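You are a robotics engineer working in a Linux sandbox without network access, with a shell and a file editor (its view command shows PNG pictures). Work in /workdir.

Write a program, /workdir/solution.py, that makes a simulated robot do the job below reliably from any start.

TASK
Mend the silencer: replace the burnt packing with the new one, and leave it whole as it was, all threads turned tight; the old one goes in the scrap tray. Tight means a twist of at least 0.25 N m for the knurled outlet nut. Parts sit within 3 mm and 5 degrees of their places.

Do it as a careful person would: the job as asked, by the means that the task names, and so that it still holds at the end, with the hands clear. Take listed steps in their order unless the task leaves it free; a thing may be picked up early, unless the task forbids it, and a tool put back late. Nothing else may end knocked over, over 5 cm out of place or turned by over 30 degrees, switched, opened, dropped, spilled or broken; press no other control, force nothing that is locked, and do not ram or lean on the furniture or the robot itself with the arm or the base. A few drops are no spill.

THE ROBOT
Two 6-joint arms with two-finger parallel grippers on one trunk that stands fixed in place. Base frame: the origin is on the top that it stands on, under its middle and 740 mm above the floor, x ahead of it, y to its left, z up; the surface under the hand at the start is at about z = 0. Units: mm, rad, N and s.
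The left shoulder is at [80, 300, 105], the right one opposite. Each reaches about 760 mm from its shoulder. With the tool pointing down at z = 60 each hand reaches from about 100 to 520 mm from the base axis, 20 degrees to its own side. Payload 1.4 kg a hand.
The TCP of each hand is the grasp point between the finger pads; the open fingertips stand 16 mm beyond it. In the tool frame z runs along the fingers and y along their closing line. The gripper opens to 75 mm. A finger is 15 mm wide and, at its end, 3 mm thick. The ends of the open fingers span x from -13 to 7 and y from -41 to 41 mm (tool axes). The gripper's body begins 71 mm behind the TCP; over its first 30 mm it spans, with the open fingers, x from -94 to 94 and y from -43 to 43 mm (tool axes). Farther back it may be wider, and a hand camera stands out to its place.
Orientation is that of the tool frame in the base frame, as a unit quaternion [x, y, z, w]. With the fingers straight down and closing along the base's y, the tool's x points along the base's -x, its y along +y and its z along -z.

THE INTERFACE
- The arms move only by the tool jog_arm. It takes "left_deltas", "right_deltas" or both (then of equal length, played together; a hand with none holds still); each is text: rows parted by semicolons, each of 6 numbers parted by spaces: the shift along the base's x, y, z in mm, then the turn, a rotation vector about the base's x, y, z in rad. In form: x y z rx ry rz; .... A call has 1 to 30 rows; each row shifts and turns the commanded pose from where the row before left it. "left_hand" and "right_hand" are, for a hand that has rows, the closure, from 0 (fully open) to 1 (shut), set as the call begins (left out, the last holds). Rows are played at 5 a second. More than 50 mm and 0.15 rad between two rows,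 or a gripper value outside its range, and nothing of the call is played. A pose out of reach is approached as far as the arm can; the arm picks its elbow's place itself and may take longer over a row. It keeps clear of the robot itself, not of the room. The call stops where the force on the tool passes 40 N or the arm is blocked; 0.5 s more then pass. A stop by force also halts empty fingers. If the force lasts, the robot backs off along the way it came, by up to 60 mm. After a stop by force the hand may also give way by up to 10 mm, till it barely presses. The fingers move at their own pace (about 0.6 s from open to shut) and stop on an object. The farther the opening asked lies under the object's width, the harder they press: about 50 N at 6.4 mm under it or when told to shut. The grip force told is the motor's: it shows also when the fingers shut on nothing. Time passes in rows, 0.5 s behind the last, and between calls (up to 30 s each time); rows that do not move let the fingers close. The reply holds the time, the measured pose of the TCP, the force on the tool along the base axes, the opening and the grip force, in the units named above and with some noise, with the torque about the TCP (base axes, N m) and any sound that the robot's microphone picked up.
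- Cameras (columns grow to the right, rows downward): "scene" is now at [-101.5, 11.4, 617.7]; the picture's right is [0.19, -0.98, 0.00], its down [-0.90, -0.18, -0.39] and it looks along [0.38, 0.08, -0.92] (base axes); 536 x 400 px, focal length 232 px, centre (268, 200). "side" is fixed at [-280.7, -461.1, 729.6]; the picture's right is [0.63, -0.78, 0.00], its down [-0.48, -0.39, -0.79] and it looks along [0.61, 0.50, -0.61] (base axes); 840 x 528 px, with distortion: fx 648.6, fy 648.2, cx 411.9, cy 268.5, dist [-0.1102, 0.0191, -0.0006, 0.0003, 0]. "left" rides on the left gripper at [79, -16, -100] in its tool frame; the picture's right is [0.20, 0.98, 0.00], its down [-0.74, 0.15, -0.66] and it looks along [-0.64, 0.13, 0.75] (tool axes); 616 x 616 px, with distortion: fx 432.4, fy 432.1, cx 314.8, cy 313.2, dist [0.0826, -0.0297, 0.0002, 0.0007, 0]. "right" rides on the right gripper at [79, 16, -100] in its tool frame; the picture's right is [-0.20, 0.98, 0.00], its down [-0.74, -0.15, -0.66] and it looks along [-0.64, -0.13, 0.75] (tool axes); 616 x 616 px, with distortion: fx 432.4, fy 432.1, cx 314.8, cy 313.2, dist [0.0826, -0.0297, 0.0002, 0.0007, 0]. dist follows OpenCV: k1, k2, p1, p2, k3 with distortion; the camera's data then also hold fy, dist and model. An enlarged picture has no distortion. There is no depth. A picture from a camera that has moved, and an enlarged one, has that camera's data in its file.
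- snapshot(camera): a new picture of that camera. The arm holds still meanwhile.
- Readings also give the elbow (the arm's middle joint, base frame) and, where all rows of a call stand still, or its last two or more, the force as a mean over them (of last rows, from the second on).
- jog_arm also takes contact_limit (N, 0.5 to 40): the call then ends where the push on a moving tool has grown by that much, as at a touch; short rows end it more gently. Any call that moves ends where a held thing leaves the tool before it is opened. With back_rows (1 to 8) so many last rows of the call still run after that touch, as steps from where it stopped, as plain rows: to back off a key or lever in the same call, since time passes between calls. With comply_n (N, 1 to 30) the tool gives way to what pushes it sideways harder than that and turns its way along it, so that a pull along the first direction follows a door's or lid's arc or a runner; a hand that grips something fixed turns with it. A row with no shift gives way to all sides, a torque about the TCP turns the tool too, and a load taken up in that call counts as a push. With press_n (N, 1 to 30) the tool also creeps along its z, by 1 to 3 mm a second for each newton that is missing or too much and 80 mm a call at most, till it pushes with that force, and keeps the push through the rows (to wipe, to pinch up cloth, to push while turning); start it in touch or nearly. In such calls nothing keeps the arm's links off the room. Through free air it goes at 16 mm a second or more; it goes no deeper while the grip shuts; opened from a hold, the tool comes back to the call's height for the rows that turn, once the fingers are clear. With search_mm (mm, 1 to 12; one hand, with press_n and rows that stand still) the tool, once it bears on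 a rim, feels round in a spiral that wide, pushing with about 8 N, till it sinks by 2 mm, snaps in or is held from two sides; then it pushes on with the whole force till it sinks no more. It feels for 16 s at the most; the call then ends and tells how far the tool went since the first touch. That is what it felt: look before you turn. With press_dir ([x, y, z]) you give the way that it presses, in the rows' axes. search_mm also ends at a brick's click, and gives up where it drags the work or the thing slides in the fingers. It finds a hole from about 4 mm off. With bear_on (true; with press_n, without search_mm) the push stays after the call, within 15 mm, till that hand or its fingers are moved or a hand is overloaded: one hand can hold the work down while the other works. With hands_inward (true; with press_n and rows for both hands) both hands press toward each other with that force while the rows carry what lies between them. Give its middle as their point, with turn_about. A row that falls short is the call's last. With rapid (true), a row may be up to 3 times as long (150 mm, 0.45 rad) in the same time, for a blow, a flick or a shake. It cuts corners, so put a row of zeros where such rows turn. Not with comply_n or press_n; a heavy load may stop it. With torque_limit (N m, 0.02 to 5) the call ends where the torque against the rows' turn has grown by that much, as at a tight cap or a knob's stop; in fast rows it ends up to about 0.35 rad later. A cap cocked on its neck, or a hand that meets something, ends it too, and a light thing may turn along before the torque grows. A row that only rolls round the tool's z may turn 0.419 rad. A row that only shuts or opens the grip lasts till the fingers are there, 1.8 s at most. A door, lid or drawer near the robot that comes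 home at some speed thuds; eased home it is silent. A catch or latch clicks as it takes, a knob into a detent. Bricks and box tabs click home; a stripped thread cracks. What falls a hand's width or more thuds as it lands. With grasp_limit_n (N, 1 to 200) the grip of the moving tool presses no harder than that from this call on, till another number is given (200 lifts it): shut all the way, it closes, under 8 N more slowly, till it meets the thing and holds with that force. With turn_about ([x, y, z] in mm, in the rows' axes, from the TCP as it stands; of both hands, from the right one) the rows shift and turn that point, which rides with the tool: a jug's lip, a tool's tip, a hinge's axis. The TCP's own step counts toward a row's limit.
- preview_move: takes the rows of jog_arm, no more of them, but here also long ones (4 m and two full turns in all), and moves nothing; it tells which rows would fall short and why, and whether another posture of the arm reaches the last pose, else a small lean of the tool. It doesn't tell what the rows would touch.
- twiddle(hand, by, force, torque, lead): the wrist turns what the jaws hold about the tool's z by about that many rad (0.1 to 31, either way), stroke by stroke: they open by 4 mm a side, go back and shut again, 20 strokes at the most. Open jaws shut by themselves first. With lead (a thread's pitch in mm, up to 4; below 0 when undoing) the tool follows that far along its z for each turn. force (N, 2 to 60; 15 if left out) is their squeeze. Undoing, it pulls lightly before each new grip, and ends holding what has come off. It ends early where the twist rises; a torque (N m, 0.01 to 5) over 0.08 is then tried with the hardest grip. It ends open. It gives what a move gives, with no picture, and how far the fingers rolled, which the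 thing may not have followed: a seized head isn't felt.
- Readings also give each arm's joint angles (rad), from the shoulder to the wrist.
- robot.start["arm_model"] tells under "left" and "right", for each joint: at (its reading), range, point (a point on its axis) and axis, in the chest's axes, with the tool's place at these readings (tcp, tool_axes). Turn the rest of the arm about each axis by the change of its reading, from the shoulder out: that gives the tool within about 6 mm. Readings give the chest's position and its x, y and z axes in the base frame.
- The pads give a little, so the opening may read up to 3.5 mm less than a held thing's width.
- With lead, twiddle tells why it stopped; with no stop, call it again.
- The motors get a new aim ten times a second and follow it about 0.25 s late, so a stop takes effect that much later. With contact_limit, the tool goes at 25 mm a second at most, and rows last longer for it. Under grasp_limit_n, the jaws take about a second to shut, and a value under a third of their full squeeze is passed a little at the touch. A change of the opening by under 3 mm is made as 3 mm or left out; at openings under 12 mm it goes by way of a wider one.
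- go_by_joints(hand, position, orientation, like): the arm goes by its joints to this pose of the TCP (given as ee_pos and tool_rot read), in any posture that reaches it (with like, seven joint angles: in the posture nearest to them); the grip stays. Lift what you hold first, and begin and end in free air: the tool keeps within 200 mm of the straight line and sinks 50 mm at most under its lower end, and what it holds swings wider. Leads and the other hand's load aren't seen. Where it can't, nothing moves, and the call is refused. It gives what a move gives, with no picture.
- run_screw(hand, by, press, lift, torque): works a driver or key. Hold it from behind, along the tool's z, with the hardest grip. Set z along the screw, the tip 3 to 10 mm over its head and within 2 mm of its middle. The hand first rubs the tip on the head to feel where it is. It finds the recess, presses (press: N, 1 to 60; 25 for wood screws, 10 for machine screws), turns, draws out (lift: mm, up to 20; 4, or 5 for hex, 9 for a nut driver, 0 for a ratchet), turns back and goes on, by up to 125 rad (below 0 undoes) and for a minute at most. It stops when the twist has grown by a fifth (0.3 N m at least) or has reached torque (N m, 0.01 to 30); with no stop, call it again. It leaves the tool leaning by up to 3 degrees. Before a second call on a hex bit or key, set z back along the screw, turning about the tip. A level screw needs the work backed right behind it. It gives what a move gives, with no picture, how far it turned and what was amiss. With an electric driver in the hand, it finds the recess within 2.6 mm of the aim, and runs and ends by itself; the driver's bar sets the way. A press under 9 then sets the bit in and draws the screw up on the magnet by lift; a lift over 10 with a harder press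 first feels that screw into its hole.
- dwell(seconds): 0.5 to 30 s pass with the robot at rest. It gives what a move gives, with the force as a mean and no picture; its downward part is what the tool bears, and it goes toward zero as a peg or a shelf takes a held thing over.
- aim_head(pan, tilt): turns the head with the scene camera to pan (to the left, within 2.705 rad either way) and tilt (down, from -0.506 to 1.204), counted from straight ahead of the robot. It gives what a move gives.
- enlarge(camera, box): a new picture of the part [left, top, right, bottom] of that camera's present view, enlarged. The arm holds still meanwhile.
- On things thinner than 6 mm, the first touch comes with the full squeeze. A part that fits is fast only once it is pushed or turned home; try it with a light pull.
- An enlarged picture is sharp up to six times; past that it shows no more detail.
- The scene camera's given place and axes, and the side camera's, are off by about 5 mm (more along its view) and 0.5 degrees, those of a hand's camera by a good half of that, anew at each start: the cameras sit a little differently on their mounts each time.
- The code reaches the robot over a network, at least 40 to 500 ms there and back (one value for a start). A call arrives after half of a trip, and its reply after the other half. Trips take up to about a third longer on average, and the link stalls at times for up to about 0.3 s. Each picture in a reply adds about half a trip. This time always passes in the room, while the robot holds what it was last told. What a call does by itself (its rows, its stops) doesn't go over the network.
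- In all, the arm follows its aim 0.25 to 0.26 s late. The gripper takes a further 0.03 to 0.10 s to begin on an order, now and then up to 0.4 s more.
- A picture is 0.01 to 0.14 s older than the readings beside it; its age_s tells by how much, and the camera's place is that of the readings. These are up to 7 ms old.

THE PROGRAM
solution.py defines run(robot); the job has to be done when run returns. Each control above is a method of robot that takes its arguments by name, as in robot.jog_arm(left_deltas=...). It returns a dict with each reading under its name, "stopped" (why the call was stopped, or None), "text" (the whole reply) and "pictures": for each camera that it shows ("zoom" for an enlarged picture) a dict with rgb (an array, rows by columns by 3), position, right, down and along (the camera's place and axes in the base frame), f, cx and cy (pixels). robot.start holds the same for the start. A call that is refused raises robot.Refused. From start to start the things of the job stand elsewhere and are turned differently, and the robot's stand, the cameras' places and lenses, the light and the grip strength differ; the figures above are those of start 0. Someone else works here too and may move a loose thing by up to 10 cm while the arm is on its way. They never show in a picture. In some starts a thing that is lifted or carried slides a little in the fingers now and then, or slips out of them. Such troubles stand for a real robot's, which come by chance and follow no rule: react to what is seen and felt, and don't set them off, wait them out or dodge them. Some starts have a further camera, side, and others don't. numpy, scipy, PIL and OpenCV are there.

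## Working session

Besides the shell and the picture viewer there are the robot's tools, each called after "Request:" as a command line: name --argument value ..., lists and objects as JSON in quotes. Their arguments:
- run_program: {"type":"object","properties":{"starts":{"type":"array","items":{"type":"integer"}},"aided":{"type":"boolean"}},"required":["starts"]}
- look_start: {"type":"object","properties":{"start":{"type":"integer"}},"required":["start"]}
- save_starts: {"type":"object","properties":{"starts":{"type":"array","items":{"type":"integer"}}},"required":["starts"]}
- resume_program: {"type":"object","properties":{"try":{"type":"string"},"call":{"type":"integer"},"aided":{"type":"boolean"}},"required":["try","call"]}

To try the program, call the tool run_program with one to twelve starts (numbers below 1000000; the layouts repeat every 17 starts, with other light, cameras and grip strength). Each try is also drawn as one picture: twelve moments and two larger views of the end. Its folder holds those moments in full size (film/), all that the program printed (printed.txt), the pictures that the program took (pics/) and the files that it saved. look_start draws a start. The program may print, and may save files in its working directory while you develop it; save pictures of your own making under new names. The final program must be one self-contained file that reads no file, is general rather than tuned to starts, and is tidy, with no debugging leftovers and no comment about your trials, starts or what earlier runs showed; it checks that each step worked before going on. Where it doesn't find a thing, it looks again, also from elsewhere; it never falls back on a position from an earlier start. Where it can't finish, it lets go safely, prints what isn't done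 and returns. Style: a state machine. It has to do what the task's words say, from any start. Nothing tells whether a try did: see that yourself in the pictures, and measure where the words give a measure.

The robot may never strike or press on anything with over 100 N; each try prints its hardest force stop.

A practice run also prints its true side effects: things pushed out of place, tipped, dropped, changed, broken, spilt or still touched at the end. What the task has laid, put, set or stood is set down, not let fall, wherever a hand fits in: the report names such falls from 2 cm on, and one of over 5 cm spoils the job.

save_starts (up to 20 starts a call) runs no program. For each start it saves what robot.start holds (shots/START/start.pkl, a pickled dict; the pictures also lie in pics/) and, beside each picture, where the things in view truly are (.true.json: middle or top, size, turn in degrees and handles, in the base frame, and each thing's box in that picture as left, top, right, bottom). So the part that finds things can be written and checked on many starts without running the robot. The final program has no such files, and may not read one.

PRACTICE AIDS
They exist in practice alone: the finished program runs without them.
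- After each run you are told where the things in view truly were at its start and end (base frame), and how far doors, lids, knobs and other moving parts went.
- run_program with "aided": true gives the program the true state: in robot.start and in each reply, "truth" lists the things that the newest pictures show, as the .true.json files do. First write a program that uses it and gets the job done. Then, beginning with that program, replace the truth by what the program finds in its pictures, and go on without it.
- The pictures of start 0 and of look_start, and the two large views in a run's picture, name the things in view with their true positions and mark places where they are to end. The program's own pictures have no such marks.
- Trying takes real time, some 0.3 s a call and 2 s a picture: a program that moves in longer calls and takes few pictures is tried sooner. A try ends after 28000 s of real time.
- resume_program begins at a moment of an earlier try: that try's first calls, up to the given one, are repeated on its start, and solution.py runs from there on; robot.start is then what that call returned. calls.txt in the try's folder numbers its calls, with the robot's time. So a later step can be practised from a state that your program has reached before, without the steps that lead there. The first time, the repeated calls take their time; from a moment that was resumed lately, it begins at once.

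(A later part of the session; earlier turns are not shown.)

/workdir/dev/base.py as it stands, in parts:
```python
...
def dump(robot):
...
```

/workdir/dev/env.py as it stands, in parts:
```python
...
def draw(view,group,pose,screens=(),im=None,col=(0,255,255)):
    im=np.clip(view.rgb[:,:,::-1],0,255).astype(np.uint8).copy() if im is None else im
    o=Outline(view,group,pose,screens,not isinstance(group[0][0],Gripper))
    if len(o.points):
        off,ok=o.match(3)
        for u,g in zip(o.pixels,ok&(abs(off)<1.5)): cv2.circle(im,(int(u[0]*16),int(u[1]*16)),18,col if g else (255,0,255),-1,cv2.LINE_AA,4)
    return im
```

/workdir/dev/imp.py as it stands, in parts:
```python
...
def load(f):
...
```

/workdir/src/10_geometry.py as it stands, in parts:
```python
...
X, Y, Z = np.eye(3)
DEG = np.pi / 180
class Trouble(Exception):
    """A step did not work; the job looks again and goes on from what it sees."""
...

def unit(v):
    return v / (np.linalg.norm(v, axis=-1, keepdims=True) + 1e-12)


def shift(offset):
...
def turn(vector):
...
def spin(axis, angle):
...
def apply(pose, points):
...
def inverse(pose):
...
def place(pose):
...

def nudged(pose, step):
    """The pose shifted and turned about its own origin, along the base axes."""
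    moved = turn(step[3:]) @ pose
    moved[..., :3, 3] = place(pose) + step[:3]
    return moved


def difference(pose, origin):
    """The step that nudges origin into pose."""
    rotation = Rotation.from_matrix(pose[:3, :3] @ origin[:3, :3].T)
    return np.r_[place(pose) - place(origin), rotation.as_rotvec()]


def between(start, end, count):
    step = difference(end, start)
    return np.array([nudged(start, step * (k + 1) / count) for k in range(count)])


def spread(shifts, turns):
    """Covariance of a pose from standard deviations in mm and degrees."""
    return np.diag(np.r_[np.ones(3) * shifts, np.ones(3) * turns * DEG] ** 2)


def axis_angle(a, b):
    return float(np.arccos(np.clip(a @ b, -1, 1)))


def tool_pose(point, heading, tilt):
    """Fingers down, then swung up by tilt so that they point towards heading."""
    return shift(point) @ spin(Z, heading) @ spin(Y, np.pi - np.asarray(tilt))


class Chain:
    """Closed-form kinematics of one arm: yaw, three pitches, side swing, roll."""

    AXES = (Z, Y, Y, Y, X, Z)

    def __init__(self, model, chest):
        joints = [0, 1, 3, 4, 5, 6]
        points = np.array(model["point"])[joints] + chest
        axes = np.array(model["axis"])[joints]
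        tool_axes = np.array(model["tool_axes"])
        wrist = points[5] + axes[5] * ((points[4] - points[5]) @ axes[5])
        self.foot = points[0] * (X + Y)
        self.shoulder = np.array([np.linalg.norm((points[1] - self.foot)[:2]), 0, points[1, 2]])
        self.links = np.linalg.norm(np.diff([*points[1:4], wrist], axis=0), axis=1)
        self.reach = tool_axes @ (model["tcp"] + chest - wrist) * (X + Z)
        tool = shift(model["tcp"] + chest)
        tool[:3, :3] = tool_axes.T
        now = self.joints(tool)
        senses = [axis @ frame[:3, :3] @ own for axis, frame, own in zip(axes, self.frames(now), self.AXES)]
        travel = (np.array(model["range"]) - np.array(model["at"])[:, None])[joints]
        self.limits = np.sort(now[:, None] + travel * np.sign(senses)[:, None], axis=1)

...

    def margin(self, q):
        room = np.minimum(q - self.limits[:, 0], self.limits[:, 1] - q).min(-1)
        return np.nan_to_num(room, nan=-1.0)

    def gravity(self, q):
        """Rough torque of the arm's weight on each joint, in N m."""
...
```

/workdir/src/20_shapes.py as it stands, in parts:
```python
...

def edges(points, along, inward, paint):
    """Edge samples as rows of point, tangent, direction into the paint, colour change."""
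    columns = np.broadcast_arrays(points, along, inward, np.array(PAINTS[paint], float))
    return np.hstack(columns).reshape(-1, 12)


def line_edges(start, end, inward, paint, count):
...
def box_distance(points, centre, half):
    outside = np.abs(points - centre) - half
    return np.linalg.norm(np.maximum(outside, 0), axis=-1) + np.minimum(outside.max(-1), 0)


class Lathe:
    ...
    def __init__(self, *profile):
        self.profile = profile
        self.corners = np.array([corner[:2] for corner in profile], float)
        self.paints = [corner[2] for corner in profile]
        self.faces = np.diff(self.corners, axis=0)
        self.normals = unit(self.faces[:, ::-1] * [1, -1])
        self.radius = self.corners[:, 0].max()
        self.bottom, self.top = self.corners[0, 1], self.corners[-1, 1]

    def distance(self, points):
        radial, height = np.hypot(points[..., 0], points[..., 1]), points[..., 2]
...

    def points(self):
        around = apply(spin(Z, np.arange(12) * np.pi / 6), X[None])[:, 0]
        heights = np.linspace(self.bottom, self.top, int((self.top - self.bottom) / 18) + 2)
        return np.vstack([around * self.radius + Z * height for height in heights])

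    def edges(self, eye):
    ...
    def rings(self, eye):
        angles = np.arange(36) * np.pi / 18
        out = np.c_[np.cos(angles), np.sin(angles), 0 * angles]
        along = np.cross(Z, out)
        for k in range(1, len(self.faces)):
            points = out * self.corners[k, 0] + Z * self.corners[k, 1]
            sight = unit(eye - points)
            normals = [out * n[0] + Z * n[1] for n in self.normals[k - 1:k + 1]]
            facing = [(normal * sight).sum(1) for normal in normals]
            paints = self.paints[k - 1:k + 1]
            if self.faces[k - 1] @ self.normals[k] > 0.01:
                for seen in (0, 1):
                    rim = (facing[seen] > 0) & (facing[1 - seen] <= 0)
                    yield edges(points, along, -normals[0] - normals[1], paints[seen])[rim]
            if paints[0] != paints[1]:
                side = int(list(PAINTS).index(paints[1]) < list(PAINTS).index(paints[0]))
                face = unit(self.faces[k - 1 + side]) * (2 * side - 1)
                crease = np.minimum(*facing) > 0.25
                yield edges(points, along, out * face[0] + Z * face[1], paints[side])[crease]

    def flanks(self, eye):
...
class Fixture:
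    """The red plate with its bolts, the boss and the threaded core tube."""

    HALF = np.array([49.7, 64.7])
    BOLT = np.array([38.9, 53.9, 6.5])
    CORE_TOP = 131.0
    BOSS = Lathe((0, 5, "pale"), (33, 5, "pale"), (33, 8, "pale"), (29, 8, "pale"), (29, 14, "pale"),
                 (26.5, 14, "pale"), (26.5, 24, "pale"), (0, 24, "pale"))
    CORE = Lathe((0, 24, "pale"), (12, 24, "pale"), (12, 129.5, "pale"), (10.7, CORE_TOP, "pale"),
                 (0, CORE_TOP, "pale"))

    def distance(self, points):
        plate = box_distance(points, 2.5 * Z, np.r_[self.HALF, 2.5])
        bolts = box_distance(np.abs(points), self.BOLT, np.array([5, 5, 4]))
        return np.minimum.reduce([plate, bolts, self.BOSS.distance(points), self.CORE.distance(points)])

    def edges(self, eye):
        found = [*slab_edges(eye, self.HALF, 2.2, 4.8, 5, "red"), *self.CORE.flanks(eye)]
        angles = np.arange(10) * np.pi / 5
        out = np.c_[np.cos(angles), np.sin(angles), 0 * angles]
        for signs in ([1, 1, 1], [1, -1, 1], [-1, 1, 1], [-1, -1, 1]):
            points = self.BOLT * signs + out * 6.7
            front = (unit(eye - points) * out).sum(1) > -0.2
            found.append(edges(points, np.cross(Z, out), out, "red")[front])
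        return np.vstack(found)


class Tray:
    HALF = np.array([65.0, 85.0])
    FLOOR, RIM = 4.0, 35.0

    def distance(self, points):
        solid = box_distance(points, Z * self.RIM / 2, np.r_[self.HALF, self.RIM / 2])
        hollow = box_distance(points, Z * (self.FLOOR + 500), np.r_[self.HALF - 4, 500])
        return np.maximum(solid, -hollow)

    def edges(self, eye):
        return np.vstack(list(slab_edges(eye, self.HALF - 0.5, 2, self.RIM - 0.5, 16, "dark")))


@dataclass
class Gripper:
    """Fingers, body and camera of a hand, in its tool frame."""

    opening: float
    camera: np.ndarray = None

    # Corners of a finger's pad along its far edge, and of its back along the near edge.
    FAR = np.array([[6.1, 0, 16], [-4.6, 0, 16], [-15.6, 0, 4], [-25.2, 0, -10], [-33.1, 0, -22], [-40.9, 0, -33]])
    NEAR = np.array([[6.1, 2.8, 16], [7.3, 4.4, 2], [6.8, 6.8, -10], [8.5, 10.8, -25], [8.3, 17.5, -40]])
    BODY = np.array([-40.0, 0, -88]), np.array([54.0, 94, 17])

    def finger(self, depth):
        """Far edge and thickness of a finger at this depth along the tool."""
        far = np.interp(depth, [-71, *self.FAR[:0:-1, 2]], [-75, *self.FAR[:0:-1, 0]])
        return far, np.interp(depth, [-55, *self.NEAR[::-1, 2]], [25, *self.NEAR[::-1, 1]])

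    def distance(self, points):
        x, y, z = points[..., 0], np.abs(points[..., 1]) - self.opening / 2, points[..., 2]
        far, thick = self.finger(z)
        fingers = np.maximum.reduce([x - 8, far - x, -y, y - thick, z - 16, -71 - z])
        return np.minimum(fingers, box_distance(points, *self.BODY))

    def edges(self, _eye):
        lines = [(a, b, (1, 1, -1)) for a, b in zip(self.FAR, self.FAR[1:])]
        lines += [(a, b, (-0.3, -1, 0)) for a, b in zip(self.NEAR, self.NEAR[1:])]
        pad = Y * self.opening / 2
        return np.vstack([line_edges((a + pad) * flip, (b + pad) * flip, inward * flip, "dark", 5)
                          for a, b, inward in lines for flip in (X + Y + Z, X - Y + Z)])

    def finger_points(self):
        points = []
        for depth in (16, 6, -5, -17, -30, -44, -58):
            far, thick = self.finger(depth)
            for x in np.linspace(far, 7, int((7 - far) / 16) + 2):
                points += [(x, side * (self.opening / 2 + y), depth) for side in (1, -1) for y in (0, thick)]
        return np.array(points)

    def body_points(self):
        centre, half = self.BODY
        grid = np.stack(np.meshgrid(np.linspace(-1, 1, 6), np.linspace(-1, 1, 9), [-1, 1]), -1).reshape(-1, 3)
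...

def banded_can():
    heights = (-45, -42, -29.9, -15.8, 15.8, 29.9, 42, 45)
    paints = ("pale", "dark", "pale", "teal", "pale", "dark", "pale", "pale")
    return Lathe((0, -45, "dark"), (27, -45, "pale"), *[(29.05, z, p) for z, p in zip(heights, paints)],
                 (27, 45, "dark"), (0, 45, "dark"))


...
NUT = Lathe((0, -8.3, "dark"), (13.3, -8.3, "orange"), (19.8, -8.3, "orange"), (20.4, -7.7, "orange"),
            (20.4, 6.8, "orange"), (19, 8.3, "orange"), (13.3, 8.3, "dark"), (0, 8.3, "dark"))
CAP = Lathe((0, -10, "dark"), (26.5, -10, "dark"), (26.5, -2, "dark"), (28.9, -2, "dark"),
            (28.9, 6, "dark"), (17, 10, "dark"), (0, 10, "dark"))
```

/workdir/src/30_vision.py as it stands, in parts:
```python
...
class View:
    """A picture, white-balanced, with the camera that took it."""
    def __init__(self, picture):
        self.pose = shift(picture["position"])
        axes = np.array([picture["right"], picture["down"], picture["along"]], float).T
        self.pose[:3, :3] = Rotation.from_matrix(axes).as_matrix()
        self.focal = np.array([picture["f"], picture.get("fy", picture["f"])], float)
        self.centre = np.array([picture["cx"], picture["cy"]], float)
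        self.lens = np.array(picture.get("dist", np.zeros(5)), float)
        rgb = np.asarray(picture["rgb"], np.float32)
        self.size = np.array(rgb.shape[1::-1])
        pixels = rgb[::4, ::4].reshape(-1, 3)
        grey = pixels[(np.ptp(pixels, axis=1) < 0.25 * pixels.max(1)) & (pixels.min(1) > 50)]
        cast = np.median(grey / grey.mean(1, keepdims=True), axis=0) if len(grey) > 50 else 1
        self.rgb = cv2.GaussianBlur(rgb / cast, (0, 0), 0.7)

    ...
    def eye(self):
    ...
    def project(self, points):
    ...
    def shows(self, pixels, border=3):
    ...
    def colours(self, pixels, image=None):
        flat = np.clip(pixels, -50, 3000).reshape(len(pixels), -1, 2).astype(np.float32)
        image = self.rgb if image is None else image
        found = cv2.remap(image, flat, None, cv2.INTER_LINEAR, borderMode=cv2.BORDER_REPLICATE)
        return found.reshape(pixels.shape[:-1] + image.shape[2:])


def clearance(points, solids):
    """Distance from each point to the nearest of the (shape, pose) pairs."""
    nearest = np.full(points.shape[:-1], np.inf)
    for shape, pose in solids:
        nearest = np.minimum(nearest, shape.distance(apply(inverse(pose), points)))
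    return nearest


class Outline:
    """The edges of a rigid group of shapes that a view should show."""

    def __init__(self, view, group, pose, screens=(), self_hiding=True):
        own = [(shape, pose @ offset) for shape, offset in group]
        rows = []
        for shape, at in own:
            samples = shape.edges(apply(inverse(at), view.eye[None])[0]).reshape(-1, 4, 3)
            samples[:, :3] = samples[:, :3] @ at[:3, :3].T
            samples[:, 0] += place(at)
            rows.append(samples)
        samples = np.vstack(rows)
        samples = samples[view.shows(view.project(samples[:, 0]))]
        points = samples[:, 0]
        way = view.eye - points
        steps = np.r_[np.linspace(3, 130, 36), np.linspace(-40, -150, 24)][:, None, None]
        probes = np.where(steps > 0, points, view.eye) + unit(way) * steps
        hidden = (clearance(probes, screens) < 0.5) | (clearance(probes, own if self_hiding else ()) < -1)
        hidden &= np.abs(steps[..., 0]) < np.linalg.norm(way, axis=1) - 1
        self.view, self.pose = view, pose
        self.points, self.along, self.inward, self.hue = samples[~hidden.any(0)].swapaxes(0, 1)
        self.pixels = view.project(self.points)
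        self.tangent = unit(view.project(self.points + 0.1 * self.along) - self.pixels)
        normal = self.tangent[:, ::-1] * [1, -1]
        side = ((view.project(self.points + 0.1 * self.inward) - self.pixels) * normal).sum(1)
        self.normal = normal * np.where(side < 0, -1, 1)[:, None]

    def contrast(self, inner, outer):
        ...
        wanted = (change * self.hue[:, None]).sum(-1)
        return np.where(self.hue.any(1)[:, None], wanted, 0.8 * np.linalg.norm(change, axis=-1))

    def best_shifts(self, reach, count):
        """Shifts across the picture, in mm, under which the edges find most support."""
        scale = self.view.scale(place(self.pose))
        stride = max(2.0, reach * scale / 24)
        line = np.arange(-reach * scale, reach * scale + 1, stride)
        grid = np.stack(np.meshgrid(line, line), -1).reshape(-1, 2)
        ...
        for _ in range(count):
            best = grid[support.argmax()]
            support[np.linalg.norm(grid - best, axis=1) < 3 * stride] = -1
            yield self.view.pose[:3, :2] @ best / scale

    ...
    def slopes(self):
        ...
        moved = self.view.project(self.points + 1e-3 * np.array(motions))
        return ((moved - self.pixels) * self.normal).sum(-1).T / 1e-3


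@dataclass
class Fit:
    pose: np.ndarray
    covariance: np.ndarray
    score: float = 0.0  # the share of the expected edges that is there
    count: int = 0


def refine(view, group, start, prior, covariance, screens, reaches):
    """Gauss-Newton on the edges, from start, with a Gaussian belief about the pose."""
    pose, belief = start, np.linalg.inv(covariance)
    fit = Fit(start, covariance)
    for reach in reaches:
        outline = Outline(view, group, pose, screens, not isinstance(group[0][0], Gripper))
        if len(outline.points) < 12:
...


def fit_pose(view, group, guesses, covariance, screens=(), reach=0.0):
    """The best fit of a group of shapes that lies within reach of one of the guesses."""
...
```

View /workdir/view/a.png

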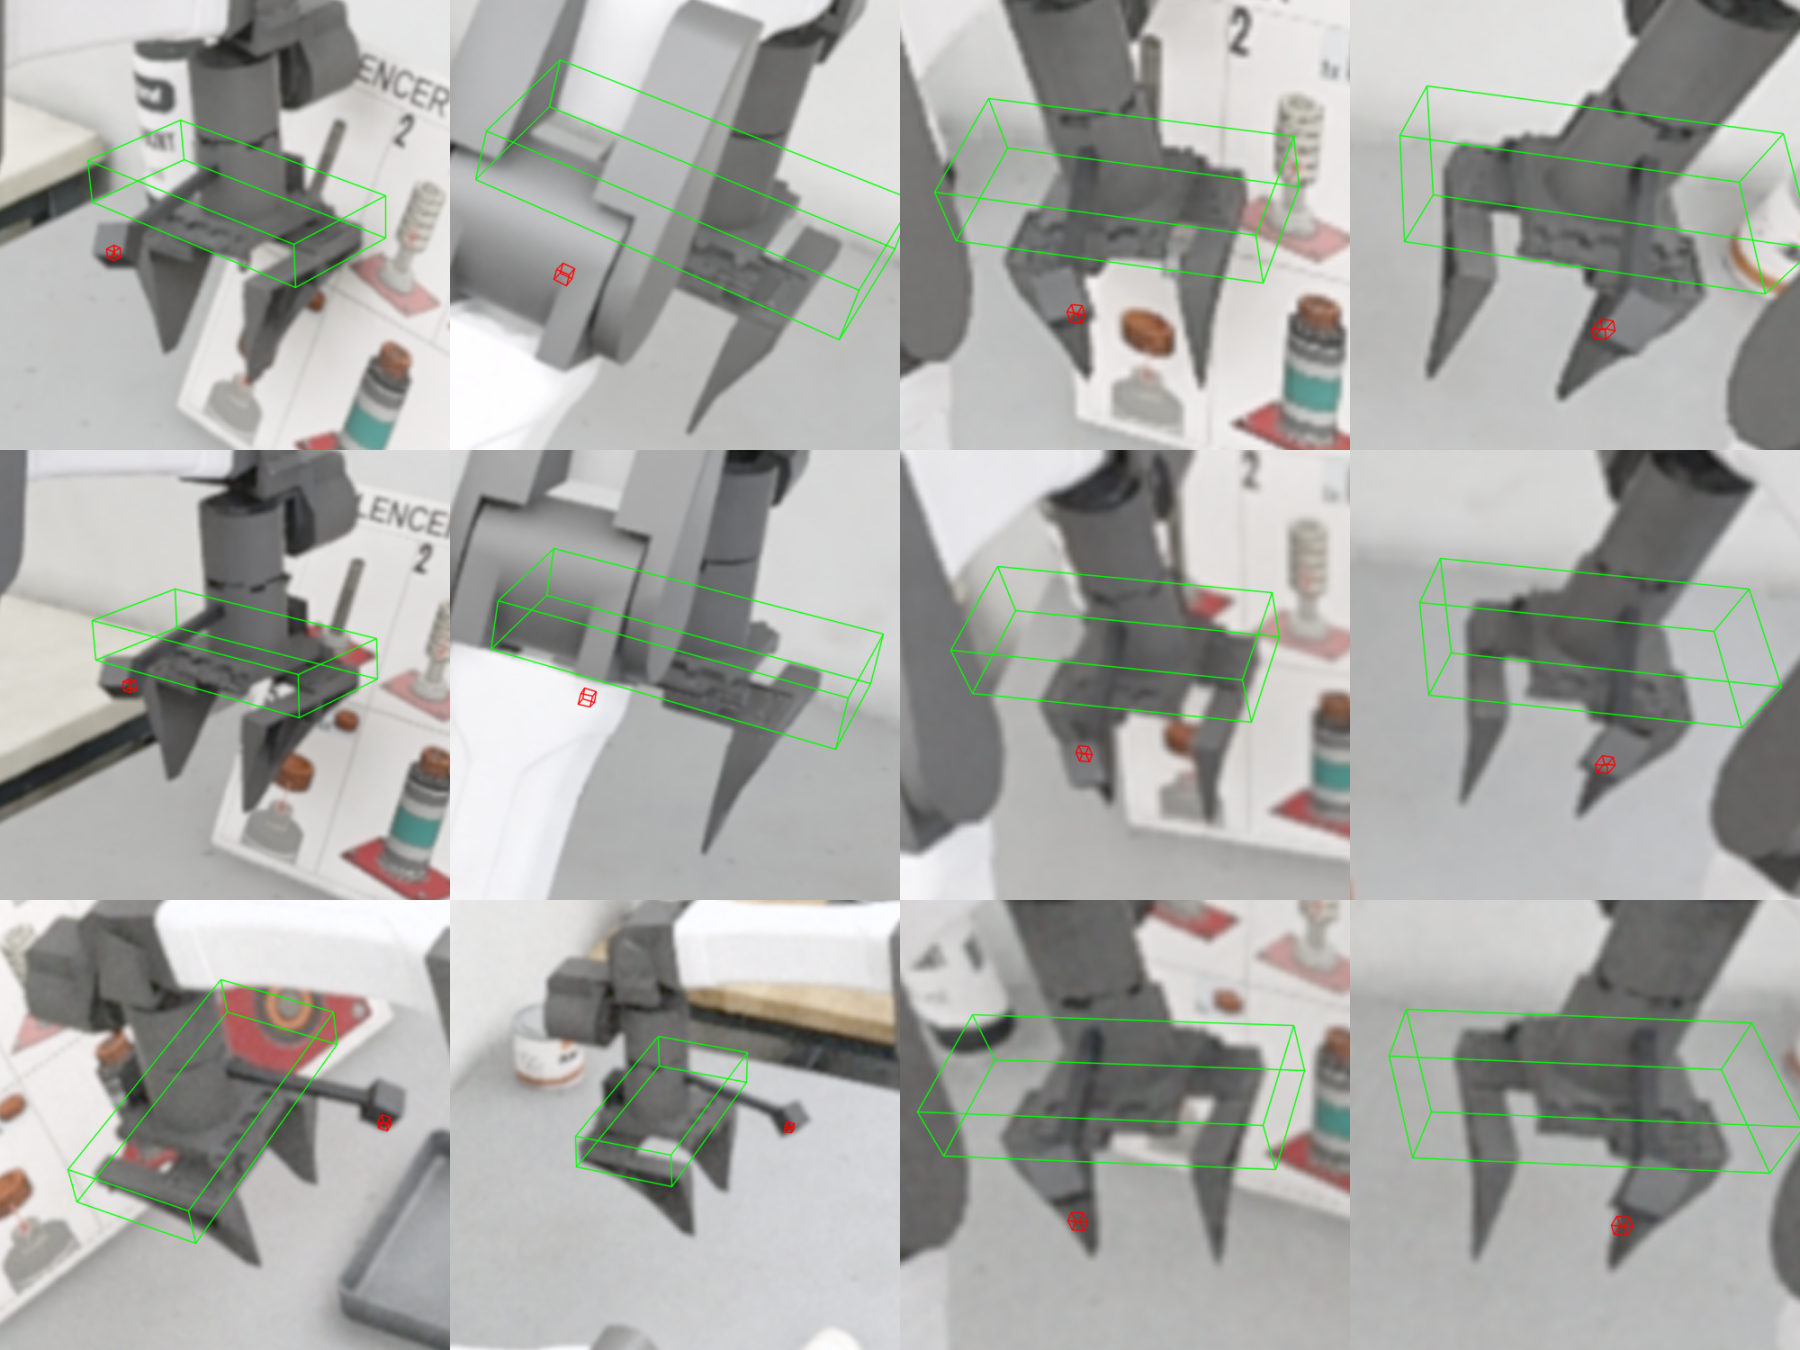

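```bash
cd /workdir && python3 - <<'E'
s=open('src/10_geometry.py').read()
old=s[s.index("def nudged("):s.index("def tool_pose(")]
new='''def nudged(pose, step):
    """The pose shifted and turned about its own origin, along the base axes."""
    moved = turn(step[..., 3:]) @ pose
    moved[..., :3, 3] = place(pose) + step[..., :3]
    return moved


def difference(pose, origin):
    """The step that nudges origin into pose."""
    offset = place(pose) - place(origin)
    matrices = pose[..., :3, :3] @ np.swapaxes(origin[..., :3, :3], -1, -2)
    rotation = Rotation.from_matrix(matrices.reshape(-1, 3, 3)).as_rotvec()
    return np.concatenate([offset, rotation.reshape(offset.shape)], -1)


def paced(poses, mm, rad):
    """The path through poses in steps of at most this size, starting and ending gently."""
    steps = difference(poses[1:], poses[:-1])
    sizes = np.maximum(length(steps[:, :3]) / mm, length(steps[:, 3:]) / rad) + 1e-6
    marks = np.r_[0, np.cumsum(sizes)]
    phases = np.linspace(0, np.pi, int(marks[-1] * np.pi / 2) + 2)[1:]
    where = np.interp(marks[-1] * (1 - np.cos(phases)) / 2, marks, np.arange(len(poses)))
    index = np.minimum(where.astype(int), len(steps) - 1)
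    return nudged(poses[index], steps[index] * (where - index)[:, None])


def spread(shifts, turns, frame=np.eye(4)):
    """Covariance of a pose from standard deviations in mm and degrees along a frame's axes."""
    root = np.kron(np.eye(2), frame[:3, :3]) * np.r_[np.ones(3) * shifts, np.ones(3) * turns * DEG]
    return root @ root.T


def axis_angle(a, b):
    return np.arccos(np.clip(a @ b, -1, 1))


def aligned(pose, axis):
    """The pose turned the shortest way so that its z lies along axis."""
    own = pose[:3, 2]
    return nudged(pose, np.r_[0 * Z, unit(np.cross(own, axis)) * axis_angle(own, axis)])


'''
s=s.replace(old,new)
s=s.replace('''def unit(v):
    return v / (np.linalg.norm(v, axis=-1, keepdims=True) + 1e-12)
''','''def length(v):
    return np.linalg.norm(v, axis=-1)


def unit(v):
    return v / (length(v)[..., None] + 1e-12)
''')
s=s.replace("np.linalg.norm((points[1] - self.foot)[:2])","length((points[1] - self.foot)[:2])").replace("np.linalg.norm(np.diff([*points[1:4], wrist], axis=0), axis=1)","length(np.diff([*points[1:4], wrist], axis=0))")
s=s.replace('''    def margin(self, q):
        room = np.minimum(q - self.limits[:, 0], self.limits[:, 1] - q).min(-1)
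''','''    def margin(self, q):
        """How far the joints are from their nearest limit."""
        room = np.minimum(q - self.limits[:, 0], self.limits[:, 1] - q).min(-1)
''')
open('src/10_geometry.py','w').write(s)

s=open('src/20_shapes.py').read()
s=s.replace('''    return np.linalg.norm(np.maximum(outside, 0), axis=-1) + np.minimum(outside.max(-1), 0)
''','''    return length(np.maximum(outside, 0)) + np.minimum(outside.max(-1), 0)


def clearance(points, solids, horizon=80):
    """Distance from each point to the nearest of the (shape, pose) pairs, up to horizon."""
    flat = points.reshape(-1, 3)
    nearest = np.full(len(flat), float(horizon))
    for shape, pose in solids:
        local = (flat - place(pose)) @ pose[:3, :3]
        near = np.einsum("ij,ij->i", local, local) < (shape.span + horizon) ** 2
        nearest[near] = np.minimum(nearest[near], shape.distance(local[near]))
    return nearest.reshape(points.shape[:-1])


class Rod:
    """All points within a radius of a line segment."""

    def __init__(self, start, end, radius):
        self.start, self.way, self.radius = np.array(start), np.subtract(end, start), radius
        self.span = max(length(start), length(end)) + radius

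    def distance(self, points):
        share = np.clip((points - self.start) @ self.way / (self.way @ self.way), 0, 1)
        return length(points - self.start - share[:, None] * self.way) - self.radius
''')
s=s.replace('''        self.profile = profile
''','')
s=s.replace('''        self.bottom, self.top = self.corners[0, 1], self.corners[-1, 1]
''','''        self.bottom, self.top = self.corners[0, 1], self.corners[-1, 1]
        self.span = length(self.corners).max()
''')
s=s.replace('''    def points(self):
        around = apply(spin(Z, np.arange(12) * np.pi / 6), X[None])[:, 0]
        heights = np.linspace(self.bottom, self.top, int((self.top - self.bottom) / 18) + 2)
        return np.vstack([around * self.radius + Z * height for height in heights])
''','''    def points(self):
        heights = np.linspace(self.bottom, self.top, int((self.top - self.bottom) / 18) + 2)
        rims = [circle(12) * self.radius + Z * height for height in heights]
        return np.vstack([*rims, circle(6) * self.radius / 2 + Z * self.bottom])
''')
s=s.replace('''        angles = np.arange(36) * np.pi / 18
        out = np.c_[np.cos(angles), np.sin(angles), 0 * angles]
''','''        out = circle(36)
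''')
s=s.replace('''        angles = np.arange(10) * np.pi / 5
        out = np.c_[np.cos(angles), np.sin(angles), 0 * angles]
''','''        out = circle(10)
''')
s=s.replace('''def edges(points, along''','''def circle(count):
    angles = np.arange(count) * 2 * np.pi / count
    return np.c_[np.cos(angles), np.sin(angles), 0 * angles]


def edges(points, along''')
s=s.replace("*self.CORE.flanks(eye)]","self.CORE.edges(eye)]")
s=s.replace('''                 (0, CORE_TOP, "pale"))
''','''                 (0, CORE_TOP, "pale"))
    span = 135
''')
s=s.replace('''    FLOOR, RIM = 4.0, 35.0
''','''    FLOOR, RIM = 4.0, 35.0
    span = 115
''')
old=s[s.index("@dataclass\nclass Gripper"):s.index("def banded_can")]
new='''@dataclass
class Gripper:
    """Fingers and body of a hand, in its tool frame."""

    opening: float

    # Corners of a finger's pad along its far edge, and of its back along the near edge.
    FAR = np.array([[6.1, 0, 16], [-4.6, 0, 16], [-15.6, 0, 4], [-25.2, 0, -10], [-33.1, 0, -22], [-40.9, 0, -33]])
    NEAR = np.array([[6.1, 2.8, 16], [7.3, 4.4, 2], [6.8, 6.8, -10], [8.5, 10.8, -25], [8.3, 17.5, -40]])
    BODY = np.array([-42.0, 0, -86]), np.array([50.0, 68, 16])
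    span = 160

    def finger(self, depth):
        """Far edge and thickness of a finger at this depth along the tool."""
        far = np.interp(depth, [-71, *self.FAR[:0:-1, 2]], [-75, *self.FAR[:0:-1, 0]])
        return far, np.interp(depth, [-55, *self.NEAR[::-1, 2]], [25, *self.NEAR[::-1, 1]])

    def distance(self, points):
        x, y, z = points[..., 0], np.abs(points[..., 1]) - self.opening / 2, points[..., 2]
        far, thick = self.finger(z)
        fingers = np.maximum.reduce([x - 8, far - x, -y, y - thick, z - 16, -71 - z])
        return np.minimum(fingers, box_distance(points, *self.BODY))

    def edges(self, _eye):
        lines = [(a, b, (1, 1, -1)) for a, b in zip(self.FAR, self.FAR[1:])]
        lines += [(a, b, (-0.3, -1, 0)) for a, b in zip(self.NEAR, self.NEAR[1:])]
        pad = Y * self.opening / 2
        return np.vstack([line_edges((a + pad) * flip, (b + pad) * flip, inward * flip, "dark", 5)
                          for a, b, inward in lines for flip in (X + Y + Z, X - Y + Z)])

    def finger_points(self):
        points = []
        for depth in (16, 4, -10, -25, -40, -55):
            far, thick = self.finger(depth)
            for x in np.linspace(far, 6.5, int((7 - far) / 20) + 2):
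                points += [(x, side * (self.opening / 2 + y), depth) for side in (1, -1) for y in (0, thick)]
        return np.array(points)

    def body_points(self):
        centre, half = self.BODY
        face = np.stack(np.meshgrid(np.linspace(-1, 1, 6), np.linspace(-1, 1, 7), 1), -1).reshape(-1, 3)
        back = face[np.abs(face[:, :2]).max(1) == 1][::2] - 2 * Z
        return centre + half * np.vstack([face, back])


'''
s=s.replace(old,new)
open('src/20_shapes.py','w').write(s)

s=open('src/30_vision.py').read()
s=s.replace(s[s.index("def clearance("):s.index("class Outline")],"")
s=s.replace('''        self.pose = shift(picture["position"])
        axes = np.array([picture["right"], picture["down"], picture["along"]], float).T
        self.pose[:3, :3] = Rotation.from_matrix(axes).as_matrix()
''','''        self.told = shift(picture["position"])
        axes = np.array([picture["right"], picture["down"], picture["along"]], float).T
        self.told[:3, :3] = Rotation.from_matrix(axes).as_matrix()
        self.pose = self.told
''')
s=s.replace('''        return found.reshape(pixels.shape[:-1] + image.shape[2:])
''','''        return found.reshape(pixels.shape[:-1] + image.shape[2:])

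    def sight_lines(self, points):
        """Samples along the lines from these points to the camera, dense at both ends."""
        way = self.eye - points
        away = length(way)
        near_point = np.minimum(np.linspace(3, 135, 34)[:, None], away - 30)
        near_eye = np.maximum(away - np.linspace(40, 150, 20)[:, None], 3)
        return points + unit(way) * np.vstack([near_point, near_eye])[..., None]
''')
old=s[s.index("    def __init__(self, view, group, pose, screens=(), self_hiding"):s.index("        self.view, self.pose = view, pose")]
new='''    def __init__(self, view, group, pose, screens=()):
        own = [(shape, pose @ offset) for shape, offset in group]
        rows = []
        for shape, at in own:
            samples = shape.edges(apply(inverse(at), view.eye[None])[0]).reshape(-1, 4, 3)
            samples[:, :3] = samples[:, :3] @ at[:3, :3].T
            samples[:, 0] += place(at)
            rows.append(samples)
        samples = np.vstack(rows)
        samples = samples[view.shows(view.project(samples[:, 0]))]
        probes = np.vstack([samples[None, :, 0], view.sight_lines(samples[:, 0])])
        hidden = clearance(probes[1:], screens, 1).min(0) < 0.5
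        if not isinstance(group[0][0], Gripper):
            hidden |= clearance(probes, own, 1).min(0) < -1
'''
s=s.replace(old,new).replace("samples[~hidden.any(0)]","samples[~hidden]")
old=s[s.index("    def best_shifts("):s.index("        line = np.arange(-reach * scale")]
s=s.replace(old,'''    def best_shifts(self, reach, count):
        """Shifts in mm, up to reach pixels across the picture, where the edges find most support."""
        scale = self.view.scale(place(self.pose))
        stride = max(2.0, reach / 24)
''').replace("np.arange(-reach * scale, reach * scale + 1, stride)","np.arange(-reach, reach + 1, stride)")
s=s.replace("np.linalg.norm(change, axis=-1)","length(change)").replace("np.linalg.norm(grid - best, axis=1)","length(grid - best)")
s=s.replace('''        return ((moved - self.pixels) * self.normal).sum(-1).T / 1e-3
''','''        return ((moved - self.pixels) * self.normal).sum(-1).T / 1e-3

    def doubt(self, covariance):
        """How many pixels the edges may be off, given this doubt about the pose."""
        slopes = self.slopes()
        return 2.5 * np.sqrt(np.percentile(((slopes @ covariance) * slopes).sum(1), 80))
''')
s=s.replace("Outline(view, group, pose, screens, not isinstance(group[0][0], Gripper))","Outline(view, group, pose, screens)")
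s=s[:s.index("def fit_pose(")]+'''def fit_pose(view, group, guesses, covariance, screens=()):
    """The best fit of a group of shapes that lies, within covariance, at one of the guesses."""
    rough = []
    for guess in guesses:
        outline = Outline(view, group, guess, screens)
        if len(outline.points) < 12:
            continue
        doubt = outline.doubt(covariance)
        shifts = [0 * Z] if doubt < 12 or len(guesses) < 3 else []
        if doubt >= 12:
            shifts += outline.best_shifts(min(doubt, 150), 3 if len(guesses) < 3 else 1)
        reaches = np.geomspace(np.clip(doubt, 4, 14), 3, 4)
        rough += [(refine(view, group, shift(offset) @ guess, guess, covariance, screens, reaches), guess)
                  for offset in shifts]
    rough.sort(key=lambda pair: -pair[0].merit)
    fine = [refine(view, group, fit.pose, guess, covariance, screens, (6, 4, 3, 2.5, 2.5))
            for fit, guess in rough[:3]]
    return max(fine, key=lambda fit: fit.merit, default=Fit(guesses[0], covariance))


class Belief:
    """The unknown errors behind a camera's pose, learnt from sights of known things."""

    def __init__(self, mean, deviations):
        self.mean = np.array(mean, float)
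        self.covariance = np.diag(np.square(deviations))

    def slopes(self, camera, pose):
        """How a thing at pose seems displaced per unit of each error; camera maps errors to poses."""
        others = camera(self.mean + 1e-4 * np.eye(len(self.mean)))
        return difference(camera(self.mean) @ inverse(others) @ pose, pose).T / 1e-4

    def learn(self, view, camera, group, pose, screens=()):
        """Kalman update from a group known to be at pose; the view's pose is put right."""
        view.pose = camera(self.mean)
        slopes = self.slopes(camera, pose)
        expected = slopes @ self.covariance @ slopes.T + spread(0.3, 0.1)
        fit = fit_pose(view, group, [pose], expected, screens)
        surprise = difference(fit.pose, pose)
        if fit.score < 0.5 or fit.count < 30 or surprise @ np.linalg.solve(expected, surprise) > 100:
            return False
        gain = self.covariance @ slopes.T @ np.linalg.inv(expected)
        self.mean = self.mean + gain @ surprise
        self.covariance = self.covariance - gain @ (expected - fit.covariance) @ gain.T
        view.pose = camera(self.mean)
        return True


'''
s=s.replace('''    count: int = 0
''','''    count: int = 0

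    @property
    def merit(self):
        return self.score * self.count / (self.count + 20)
''')
open('src/30_vision.py','w').write(s)
E
cat > src/40_arm.py <<'E'
# ---------------------------------------------------------------------- arms

class Arm:
    """One arm with its hand and camera, moved by true poses rather than by its readings."""

    WIDEST = 75.0
    OFFSETS, FLEX, FOOT, MOUNT = slice(0, 6), slice(6, 12), slice(12, 15), slice(15, 21)

    def __init__(self, robot, side):
        self.robot, self.side = robot, side
        self.chain = Chain(robot.start["arm_model"][side], np.array(robot.start["chest position"]))
        flex = np.array([0, 0.1, 0.1, 0.3, 0.3, 0.3]) * DEG
        self.belief = Belief(np.r_[np.zeros(6), flex, np.zeros(9)],
                             np.r_[[1.5 * DEG] * 6, flex + 1e-6, 8, 8, 1.5, [2.5] * 3, [0.3 * DEG] * 3])
        self.read(robot.start)
        self.aim, self.sag = self.reading, np.zeros(6)
        self.part, self.grip = None, None  # what it holds, and that part's pose in the tool frame
        self.last_seen = self.chain.joints(self.reading)
        view = View(robot.start["pictures"][side])
        self.nominal_mount = inverse(self.reading) @ view.told
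        self.learn_mount(view)

    def read(self, reply):
        self.reading = shift(reply[self.side + "_ee_pos"])
        self.reading[:3, :3] = Rotation.from_quat(reply[self.side + "_tool_rot"]).as_matrix()
        self.width = reply[self.side + "_width"]
        self.torque = np.array(reply[self.side + "_torque"])

    # Calibration: joint offsets, bending under weight, place of the foot, seat of the camera.

    def true_pose(self, errors):
        q = self.chain.joints(self.reading) + errors[..., self.OFFSETS]
        return shift(errors[..., self.FOOT]) @ self.chain.pose(q + self.chain.gravity(q) * errors[..., self.FLEX])

    def mount(self, errors):
        return nudged(self.nominal_mount, errors[..., self.MOUNT])

    def camera(self, errors):
        return self.true_pose(errors) @ self.mount(errors)

    @property
    def pose(self):
        return self.true_pose(self.belief.mean)

    def joints(self, pose):
        return self.chain.joints(shift(-self.belief.mean[self.FOOT]) @ pose)

    def frames(self, q):
        return [shift(self.belief.mean[self.FOOT]) @ frame for frame in self.chain.frames(q)]

    def joint_readings(self, q):
        straight = q
        for _ in range(2):
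            straight = q - self.chain.gravity(straight) * self.belief.mean[self.FLEX]
        return straight - self.belief.mean[self.OFFSETS]

    def margin(self, q):
        known = np.isfinite(q).all(-1)
        return np.where(known, self.chain.margin(self.joint_readings(np.nan_to_num(q))), -1.0)

    def learn_mount(self, view):
        self.belief.learn(view, self.mount, [(Gripper(self.width), np.eye(4))], np.eye(4))

    def look(self):
        """A picture from the hand; the way gone since the last one adds doubt about the joints."""
        reply = self.robot.snapshot(camera=self.side)
        self.read(reply)
        view = View(reply["pictures"][self.side])
        self.reading = view.told @ inverse(self.nominal_mount)
        q = self.chain.joints(self.reading)
        drift = (0.02 * DEG) ** 2 + (0.1 * DEG) ** 2 * np.abs(q - self.last_seen)
        self.belief.covariance[self.OFFSETS, self.OFFSETS] += np.diag(drift)
        self.last_seen = q
        view.pose = self.camera(self.belief.mean)
        return view

    # Motion.

    def jog(self, steps, closure=None, **options):
        """Play rows; returns why the call ended early, or None."""
        options[self.side + "_deltas"] = ";".join(" ".join(f"{v:.5f}" for v in step) for step in steps)
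        if closure is not None:
            options[self.side + "_hand"] = closure
        reply = self.robot.jog_arm(**options)
        self.read(reply)
        stop = reply["stopped"] or next((key for key in reply if "out of reach" in key), None)
        for step in steps:
            self.aim = nudged(self.aim, step)
        if stop:
            self.aim = self.reading
        return stop

    def follow(self, poses, pace=1.0, **options):
        """Go along true poses, allowing for the last known sag; returns why it stopped, or None."""
        q = self.joints(np.array(poses))
        if not np.isfinite(q).all():
            raise Trouble(f"the {self.side} arm cannot reach that far")
        aims = nudged(self.chain.pose(self.joint_readings(q)), self.sag)
        aims = paced(np.vstack([[self.aim], aims]), 45 * pace, 0.14 * pace)
        steps = difference(aims, np.vstack([[self.aim], aims[:-1]]))
        for first in range(0, len(steps), 30):
            stop = self.jog(steps[first:first + 30], **options)
            if stop:
                return stop
        return None

    def move(self, poses, pace=1.0):
        stop = self.follow(poses, pace)
        if stop:
            raise Trouble(f"the {self.side} arm stopped: {stop}")

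    def settle(self, pose, tolerance=0.6, tries=3):
        """Lead the soft joints on until the readings agree with the pose."""
        for _ in range(tries):
            miss = difference(pose, self.pose)
            if length(miss[:3]) < tolerance and length(miss[3:]) < tolerance * DEG:
                return
            self.sag = difference(self.aim, self.reading)
            self.move([pose])

    def shut(self, force):
        self.jog(np.zeros((2, 6)), 1.0, grasp_limit_n=force)

    def open(self, opening=WIDEST):
        self.part = None
        self.jog(np.zeros((1, 6)), 1 - opening / self.WIDEST)

    # The room that the arm takes up.

    def hand_solids(self):
        held = [(self.part.shape, self.pose @ self.grip)] if self.part else []
        return [(Gripper(self.width), self.pose), *held]

    def solids(self):
        """The whole arm as it stands, generously."""
        frames = self.frames(self.joints(self.pose))
        corners = [place(frame) for frame in frames[:5]] + [place(frames[6] @ shift([-40, 0, -80]))]
        radii = (70, 55, 55, 70, 75)
        rods = [Rod(a, b, radius) for a, b, radius in zip(corners, corners[1:], radii)]
        rods.append(Rod(place(self.pose), place(self.camera(self.belief.mean)), 50))
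        return [(rod, np.eye(4)) for rod in rods] + self.hand_solids()

    def room(self, q, opening, solids):
        """Clearance of the fingers, and of the rest of the arm, from the solids."""
        frames, gripper = self.frames(q), Gripper(opening)
        tool, lens = frames[6], place(self.nominal_mount)
        balls = np.array([[*lens + [8, 0, -8], 20], [40, lens[1], -110, 8], [-44, 0, -125, 35], [-44, 0, -166, 70]])
        forearm = np.stack([place(frames[3]), (place(frames[2]) + place(frames[3])) / 2], -2)
        body = np.minimum.reduce([clearance(apply(tool, gripper.body_points()), solids, 30).min(-1),
                                  (clearance(apply(tool, balls[:, :3]), solids, 100) - balls[:, 3]).min(-1),
                                  clearance(forearm, solids).min(-1) - 50])
        return clearance(apply(tool, gripper.finger_points()), solids, 30).min(-1), body


E
sed -i 's/,not isinstance(group\[0\]\[0\],Gripper))/)/' dev/env.py
cat > /tmp/t3.py <<'E'
exec(open('/workdir/dev/env.py').read())
class FR: pass
G=[(Fixture(),np.eye(4)),(banded_can(),shift(59*Z)),(CAP,shift(106*Z)),(NUT,shift(124.4*Z))]
out=[]
for run in sys.argv[1:]:
    L,st=pickle.load(open(f'runs/{run}/log.pkl','rb'))
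    c=[o for o in st['truth']['things'] if o['name']=='silencer can'][0]['centre'] if isinstance(st['truth'],dict) else [o for o in st['truth'] if o['name']=='silencer can'][0]['centre']
    F=shift([c[0],c[1],0])
    for side in ('right','left'):
        r=FR();r.start=st;a=Arm(r,side);print(run,side,'mount',a.belief.mean[15:]*[1,1,1,57,57,57])
        for l in L:
            if l[1]!=side or l[0]=='finger': continue
            rep=dict(l[3]);rep['pictures']={side:l[2]};r.snapshot=lambda camera:rep
            v=a.look();p0=a.pose;t=time.time()
            ok=a.belief.learn(v,a.camera,G,F,a.hand_solids())
            f=fit_pose(v,G,[F],spread(3,1),a.hand_solids())
            d=difference(a.pose,p0);e=difference(f.pose@shift(100*Z),F@shift(100*Z))
            if f.score>.55 and f.count>100: out.append((run,side,a.chain.joints(a.reading),F@inverse(f.pose)@v.pose,a.nominal_mount,F))
            print(ok,'%.2f'%f.score,f.count,'jump %.1f %.2f'%(length(d[:3]),length(d[3:])*57),'res',e*[1,1,1,57,57,57],'%.1f'%(time.time()-t))
        m=a.belief.mean;print(m[:6]*57,m[6:12]*57,m[12:15],m[15:]*[1,1,1,57,57,57])
pickle.dump(out,open('/tmp/cams.pkl','wb'))
E
python3 /tmp/t3.py 008_start0 008_start7 | cut -c1-170
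```

```text
008_start0 right mount [-0.54  0.53  6.21 -0.35  0.1   0.17]
False 0.00 0 jump 0.0 0.00 res [0. 0. 0. 0. 0. 0.] 0.0
False 0.00 0 jump 0.0 0.00 res [0. 0. 0. 0. 0. 0.] 0.0
False 0.00 0 jump 0.0 0.00 res [0. 0. 0. 0. 0. 0.] 0.0
False 0.00 0 jump 0.0 0.00 res [0. 0. 0. 0. 0. 0.] 0.0
False 0.00 0 jump 0.0 0.00 res [0. 0. 0. 0. 0. 0.] 0.0
False 0.74 19 jump 0.0 0.00 res [-1.16  1.78  1.13 -0.19  0.06 -0.12] 0.4
False 0.00 0 jump 0.0 0.00 res [0. 0. 0. 0. 0. 0.] 0.0
False 0.00 0 jump 0.0 0.00 res [0. 0. 0. 0. 0. 0.] 0.0
False 0.00 0 jump 0.0 0.00 res [0. 0. 0. 0. 0. 0.] 0.0
False 0.00 0 jump 0.0 0.00 res [0. 0. 0. 0. 0. 0.] 0.0
False 0.00 0 jump 0.0 0.00 res [0. 0. 0. 0. 0. 0.] 0.0
False 0.00 0 jump 0.0 0.00 res [0. 0. 0. 0. 0. 0.] 0.0
False 0.00 0 jump 0.0 0.00 res [0. 0. 0. 0. 0. 0.] 0.0
False 0.00 0 jump 0.0 0.00 res [0. 0. 0. 0. 0. 0.] 0.0
False 0.00 0 jump 0.0 0.00 res [0. 0. 0. 0. 0. 0.] 0.0
False 0.00 0 jump 0.0 0.00 res [0. 0. 0. 0. 0. 0.] 0.0
[0. 0. 0. 0. 0. 0.] [0.  0.1 0.1 0.3 0.3 0.3] [0. 0. 0.] [-0.54  0.53  6.21 -0.35  0.1   0.17]
008_start0 left mount [-0.48 -0.66 -1.02 -0.05  0.06  0.03]
False 0.00 0 jump 0.0 0.00 res [0. 0. 0. 0. 0. 0.] 0.0
False 0.00 0 jump 0.0 0.00 res [0. 0. 0. 0. 0. 0.] 0.0
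False 0.00 0 jump 0.0 0.00 res [0. 0. 0. 0. 0. 0.] 0.0
False 0.00 0 jump 0.0 0.00 res [0. 0. 0. 0. 0. 0.] 0.0
False 0.00 0 jump 0.0 0.00 res [0. 0. 0. 0. 0. 0.] 0.0
False 0.00 0 jump 0.0 0.00 res [0. 0. 0. 0. 0. 0.] 0.0
False 0.00 0 jump 0.0 0.00 res [0. 0. 0. 0. 0. 0.] 0.0
False 0.00 0 jump 0.0 0.00 res [0. 0. 0. 0. 0. 0.] 0.0
False 0.00 13 jump 0.0 0.00 res [0. 0. 0. 0. 0. 0.] 0.1
True 0.94 53 jump 9.0 4.40 res [ 0.18 -0.36  0.05  0.11  0.26  0.05] 0.3
True 0.91 53 jump 2.9 0.20 res [-0.34 -0.38  0.31  0.05  0.1   0.01] 0.1
True 0.88 83 jump 1.1 0.27 res [ 0.12 -0.05  0.13  0.05  0.16 -0.03] 0.2
True 0.91 93 jump 0.3 0.06 res [ 0.03 -0.34  0.19  0.15  0.12 -0.01] 0.2
True 0.89 93 jump 0.1 0.02 res [ 0.07 -0.11  0.18  0.13  0.09 -0.01] 0.2
False 0.00 0 jump 0.0 0.00 res [0. 0. 0. 0. 0. 0.] 0.0
False 0.00 0 jump 0.0 0.00 res [0. 0. 0. 0. 0. 0.] 0.0
[ 1.58  0.1  -0.02  1.24  3.29 -1.1 ] [-0.    0.15  0.1   0.16  0.23  0.3 ] [6.1  0.13 0.44] [-0.38 -0.78 -0.9  -0.08 -0.02 -0.  ]
008_start7 right mount [-4.85 -3.03  5.45 -0.03 -0.03  0.02]
True 0.86 321 jump 5.6 2.60 res [-0.08 -0.2  -0.14  0.03 -0.01 -0.02] 1.0
True 0.84 322 jump 2.1 0.31 res [ 0.18  0.27 -0.1  -0.07  0.1   0.22] 0.6
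True 0.83 332 jump 0.5 0.26 res [-0.03  0.33 -0.36 -0.2   0.01 -0.09] 0.6
True 0.84 314 jump 0.9 0.18 res [0.24 0.05 0.39 0.08 0.09 0.13] 0.6
True 0.82 284 jump 0.8 0.06 res [ 0.35  0.4  -0.03  0.12  0.23  0.16] 0.6
True 0.70 273 jump 0.1 0.12 res [-0.04 -0.06  0.21  0.08  0.22  0.24] 0.5
True 0.85 321 jump 0.8 0.20 res [ 0.27 -0.56  0.21  0.11  0.1  -0.16] 0.6
True 0.84 323 jump 0.2 0.14 res [-0.15 -0.49  0.2   0.28  0.13  0.04] 0.6
True 0.84 334 jump 0.2 0.11 res [-0.06 -0.21  0.1   0.13  0.16  0.23] 0.6
True 0.86 339 jump 0.3 0.13 res [ 0.14 -0.3   0.01  0.19  0.2   0.09] 0.6
True 0.83 315 jump 1.2 0.23 res [-0.48 -0.19 -0.16  0.19 -0.01  0.14] 0.6
True 0.71 275 jump 0.9 0.09 res [-0.44 -0.52 -0.64  0.14 -0.04 -0.1 ] 0.5
True 0.73 253 jump 0.5 0.05 res [-0.31 -0.04 -0.19  0.08 -0.11  0.01] 0.6
True 0.86 333 jump 1.2 0.37 res [ 0.7  -0.01  0.19  0.19  0.36  0.01] 0.6
True 0.85 333 jump 0.4 0.13 res [ 0.42 -0.34 -0.11  0.04  0.25 -0.01] 0.6
True 0.82 329 jump 0.5 0.11 res [ 0.04  0.43 -0.39 -0.13 -0.02 -0.08] 0.6
[-0.36 -0.32 -0.    1.16  1.63 -1.92] [-0.    0.02  0.07  0.42 -0.06  0.3 ] [ 4.3   3.82 -0.72] [-4.56 -1.35  5.62  0.27 -0.16  0.08]
008_start7 left mount [ 1.62 -0.65 -2.9   0.17 -0.05 -0.13]
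False 0.00 0 jump 0.0 0.00 res [0. 0. 0. 0. 0. 0.] 0.0
False 0.00 0 jump 0.0 0.00 res [0. 0. 0. 0. 0. 0.] 0.0
False 0.00 0 jump 0.0 0.00 res [0. 0. 0. 0. 0. 0.] 0.0
False 0.00 0 jump 0.0 0.00 res [0. 0. 0. 0. 0. 0.] 0.0
False 0.00 0 jump 0.0 0.00 res [0. 0. 0. 0. 0. 0.] 0.0
False 0.00 0 jump 0.0 0.00 res [0. 0. 0. 0. 0. 0.] 0.0
False 0.00 0 jump 0.0 0.00 res [0. 0. 0. 0. 0. 0.] 0.0
True 0.93 151 jump 7.0 2.47 res [ 0.26 -0.52 -0.53  0.41  0.11 -0.11] 0.4
True 0.87 291 jump 2.7 0.41 res [ 1.21 -0.9  -0.55  0.29  0.54 -0.05] 0.2
True 0.88 136 jump 1.3 0.25 res [ 0.06 -0.9   0.45  0.08  0.34 -0.52] 0.2
True 0.84 300 jump 2.3 0.26 res [ 0.71 -1.34 -0.1   0.23  0.53 -0.26] 0.2
False 0.00 0 jump 0.0 0.00 res [0. 0. 0. 0. 0. 0.] 0.0
False 0.00 0 jump 0.0 0.00 res [0. 0. 0. 0. 0. 0.] 0.0
[ 0.94 -0.19 -0.7  -0.96  0.94 -0.91] [-0.    0.08  0.08 -0.19  0.11  0.28] [-3.63  1.08  0.03] [ 2.27 -0.28 -2.57  0.32 -0.45 -0.01]
```

```bash
cd /workdir && python3 mont.py view/a.png 8 200 runs/008_start0/pics/0[2-9]*_{right,left}.png; head -c 1200 runs/008_start0/printed.txt
```

```text
   ! ['right hand out of reach, approached as far as the arm can: row 5 (row 5: joint 4 at its end (1 is at the shoulder); short by 11.0 mm and 0.052 rad)']
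   ! ['right hand out of reach, approached as far as the arm can: row 1 (row 1: joint 4 at its end (1 is at the shoulder); short by 6.0 mm and 0.052 rad)']
   ! ['right hand out of reach, approached as far as the arm can: row 1 (row 1: joint 4 at its end (1 is at the shoulder); short by 15.0 mm and 0.087 rad)']
   ! ['right hand out of reach, approached as far as the arm can: row 1 (row 1: joint 4 at its end (1 is at the shoulder); short by 5.0 mm and 0.052 rad)']
   ! ["right hand out of reach, approached as far as the arm can: row 3 (row 3: the arm would meet the robot's body; short by 8.0 mm and 0.07 rad)"]
   ! ["right hand out of reach, approached as far as the arm can: row 1 (row 1: the arm would meet the robot's body; short by 12.0 mm and 0.105 rad)"]
   ! ["right hand out of reach, approached as far as the arm can: row 1 (row 1: the arm would meet the robot's body; short by 20.0 mm and 0.105 rad)"]
right 16
   ! ['right hand out of reach, approached as far as the arm can: row 1 (row 1: joint 4 at its end (1 is at the sh
```

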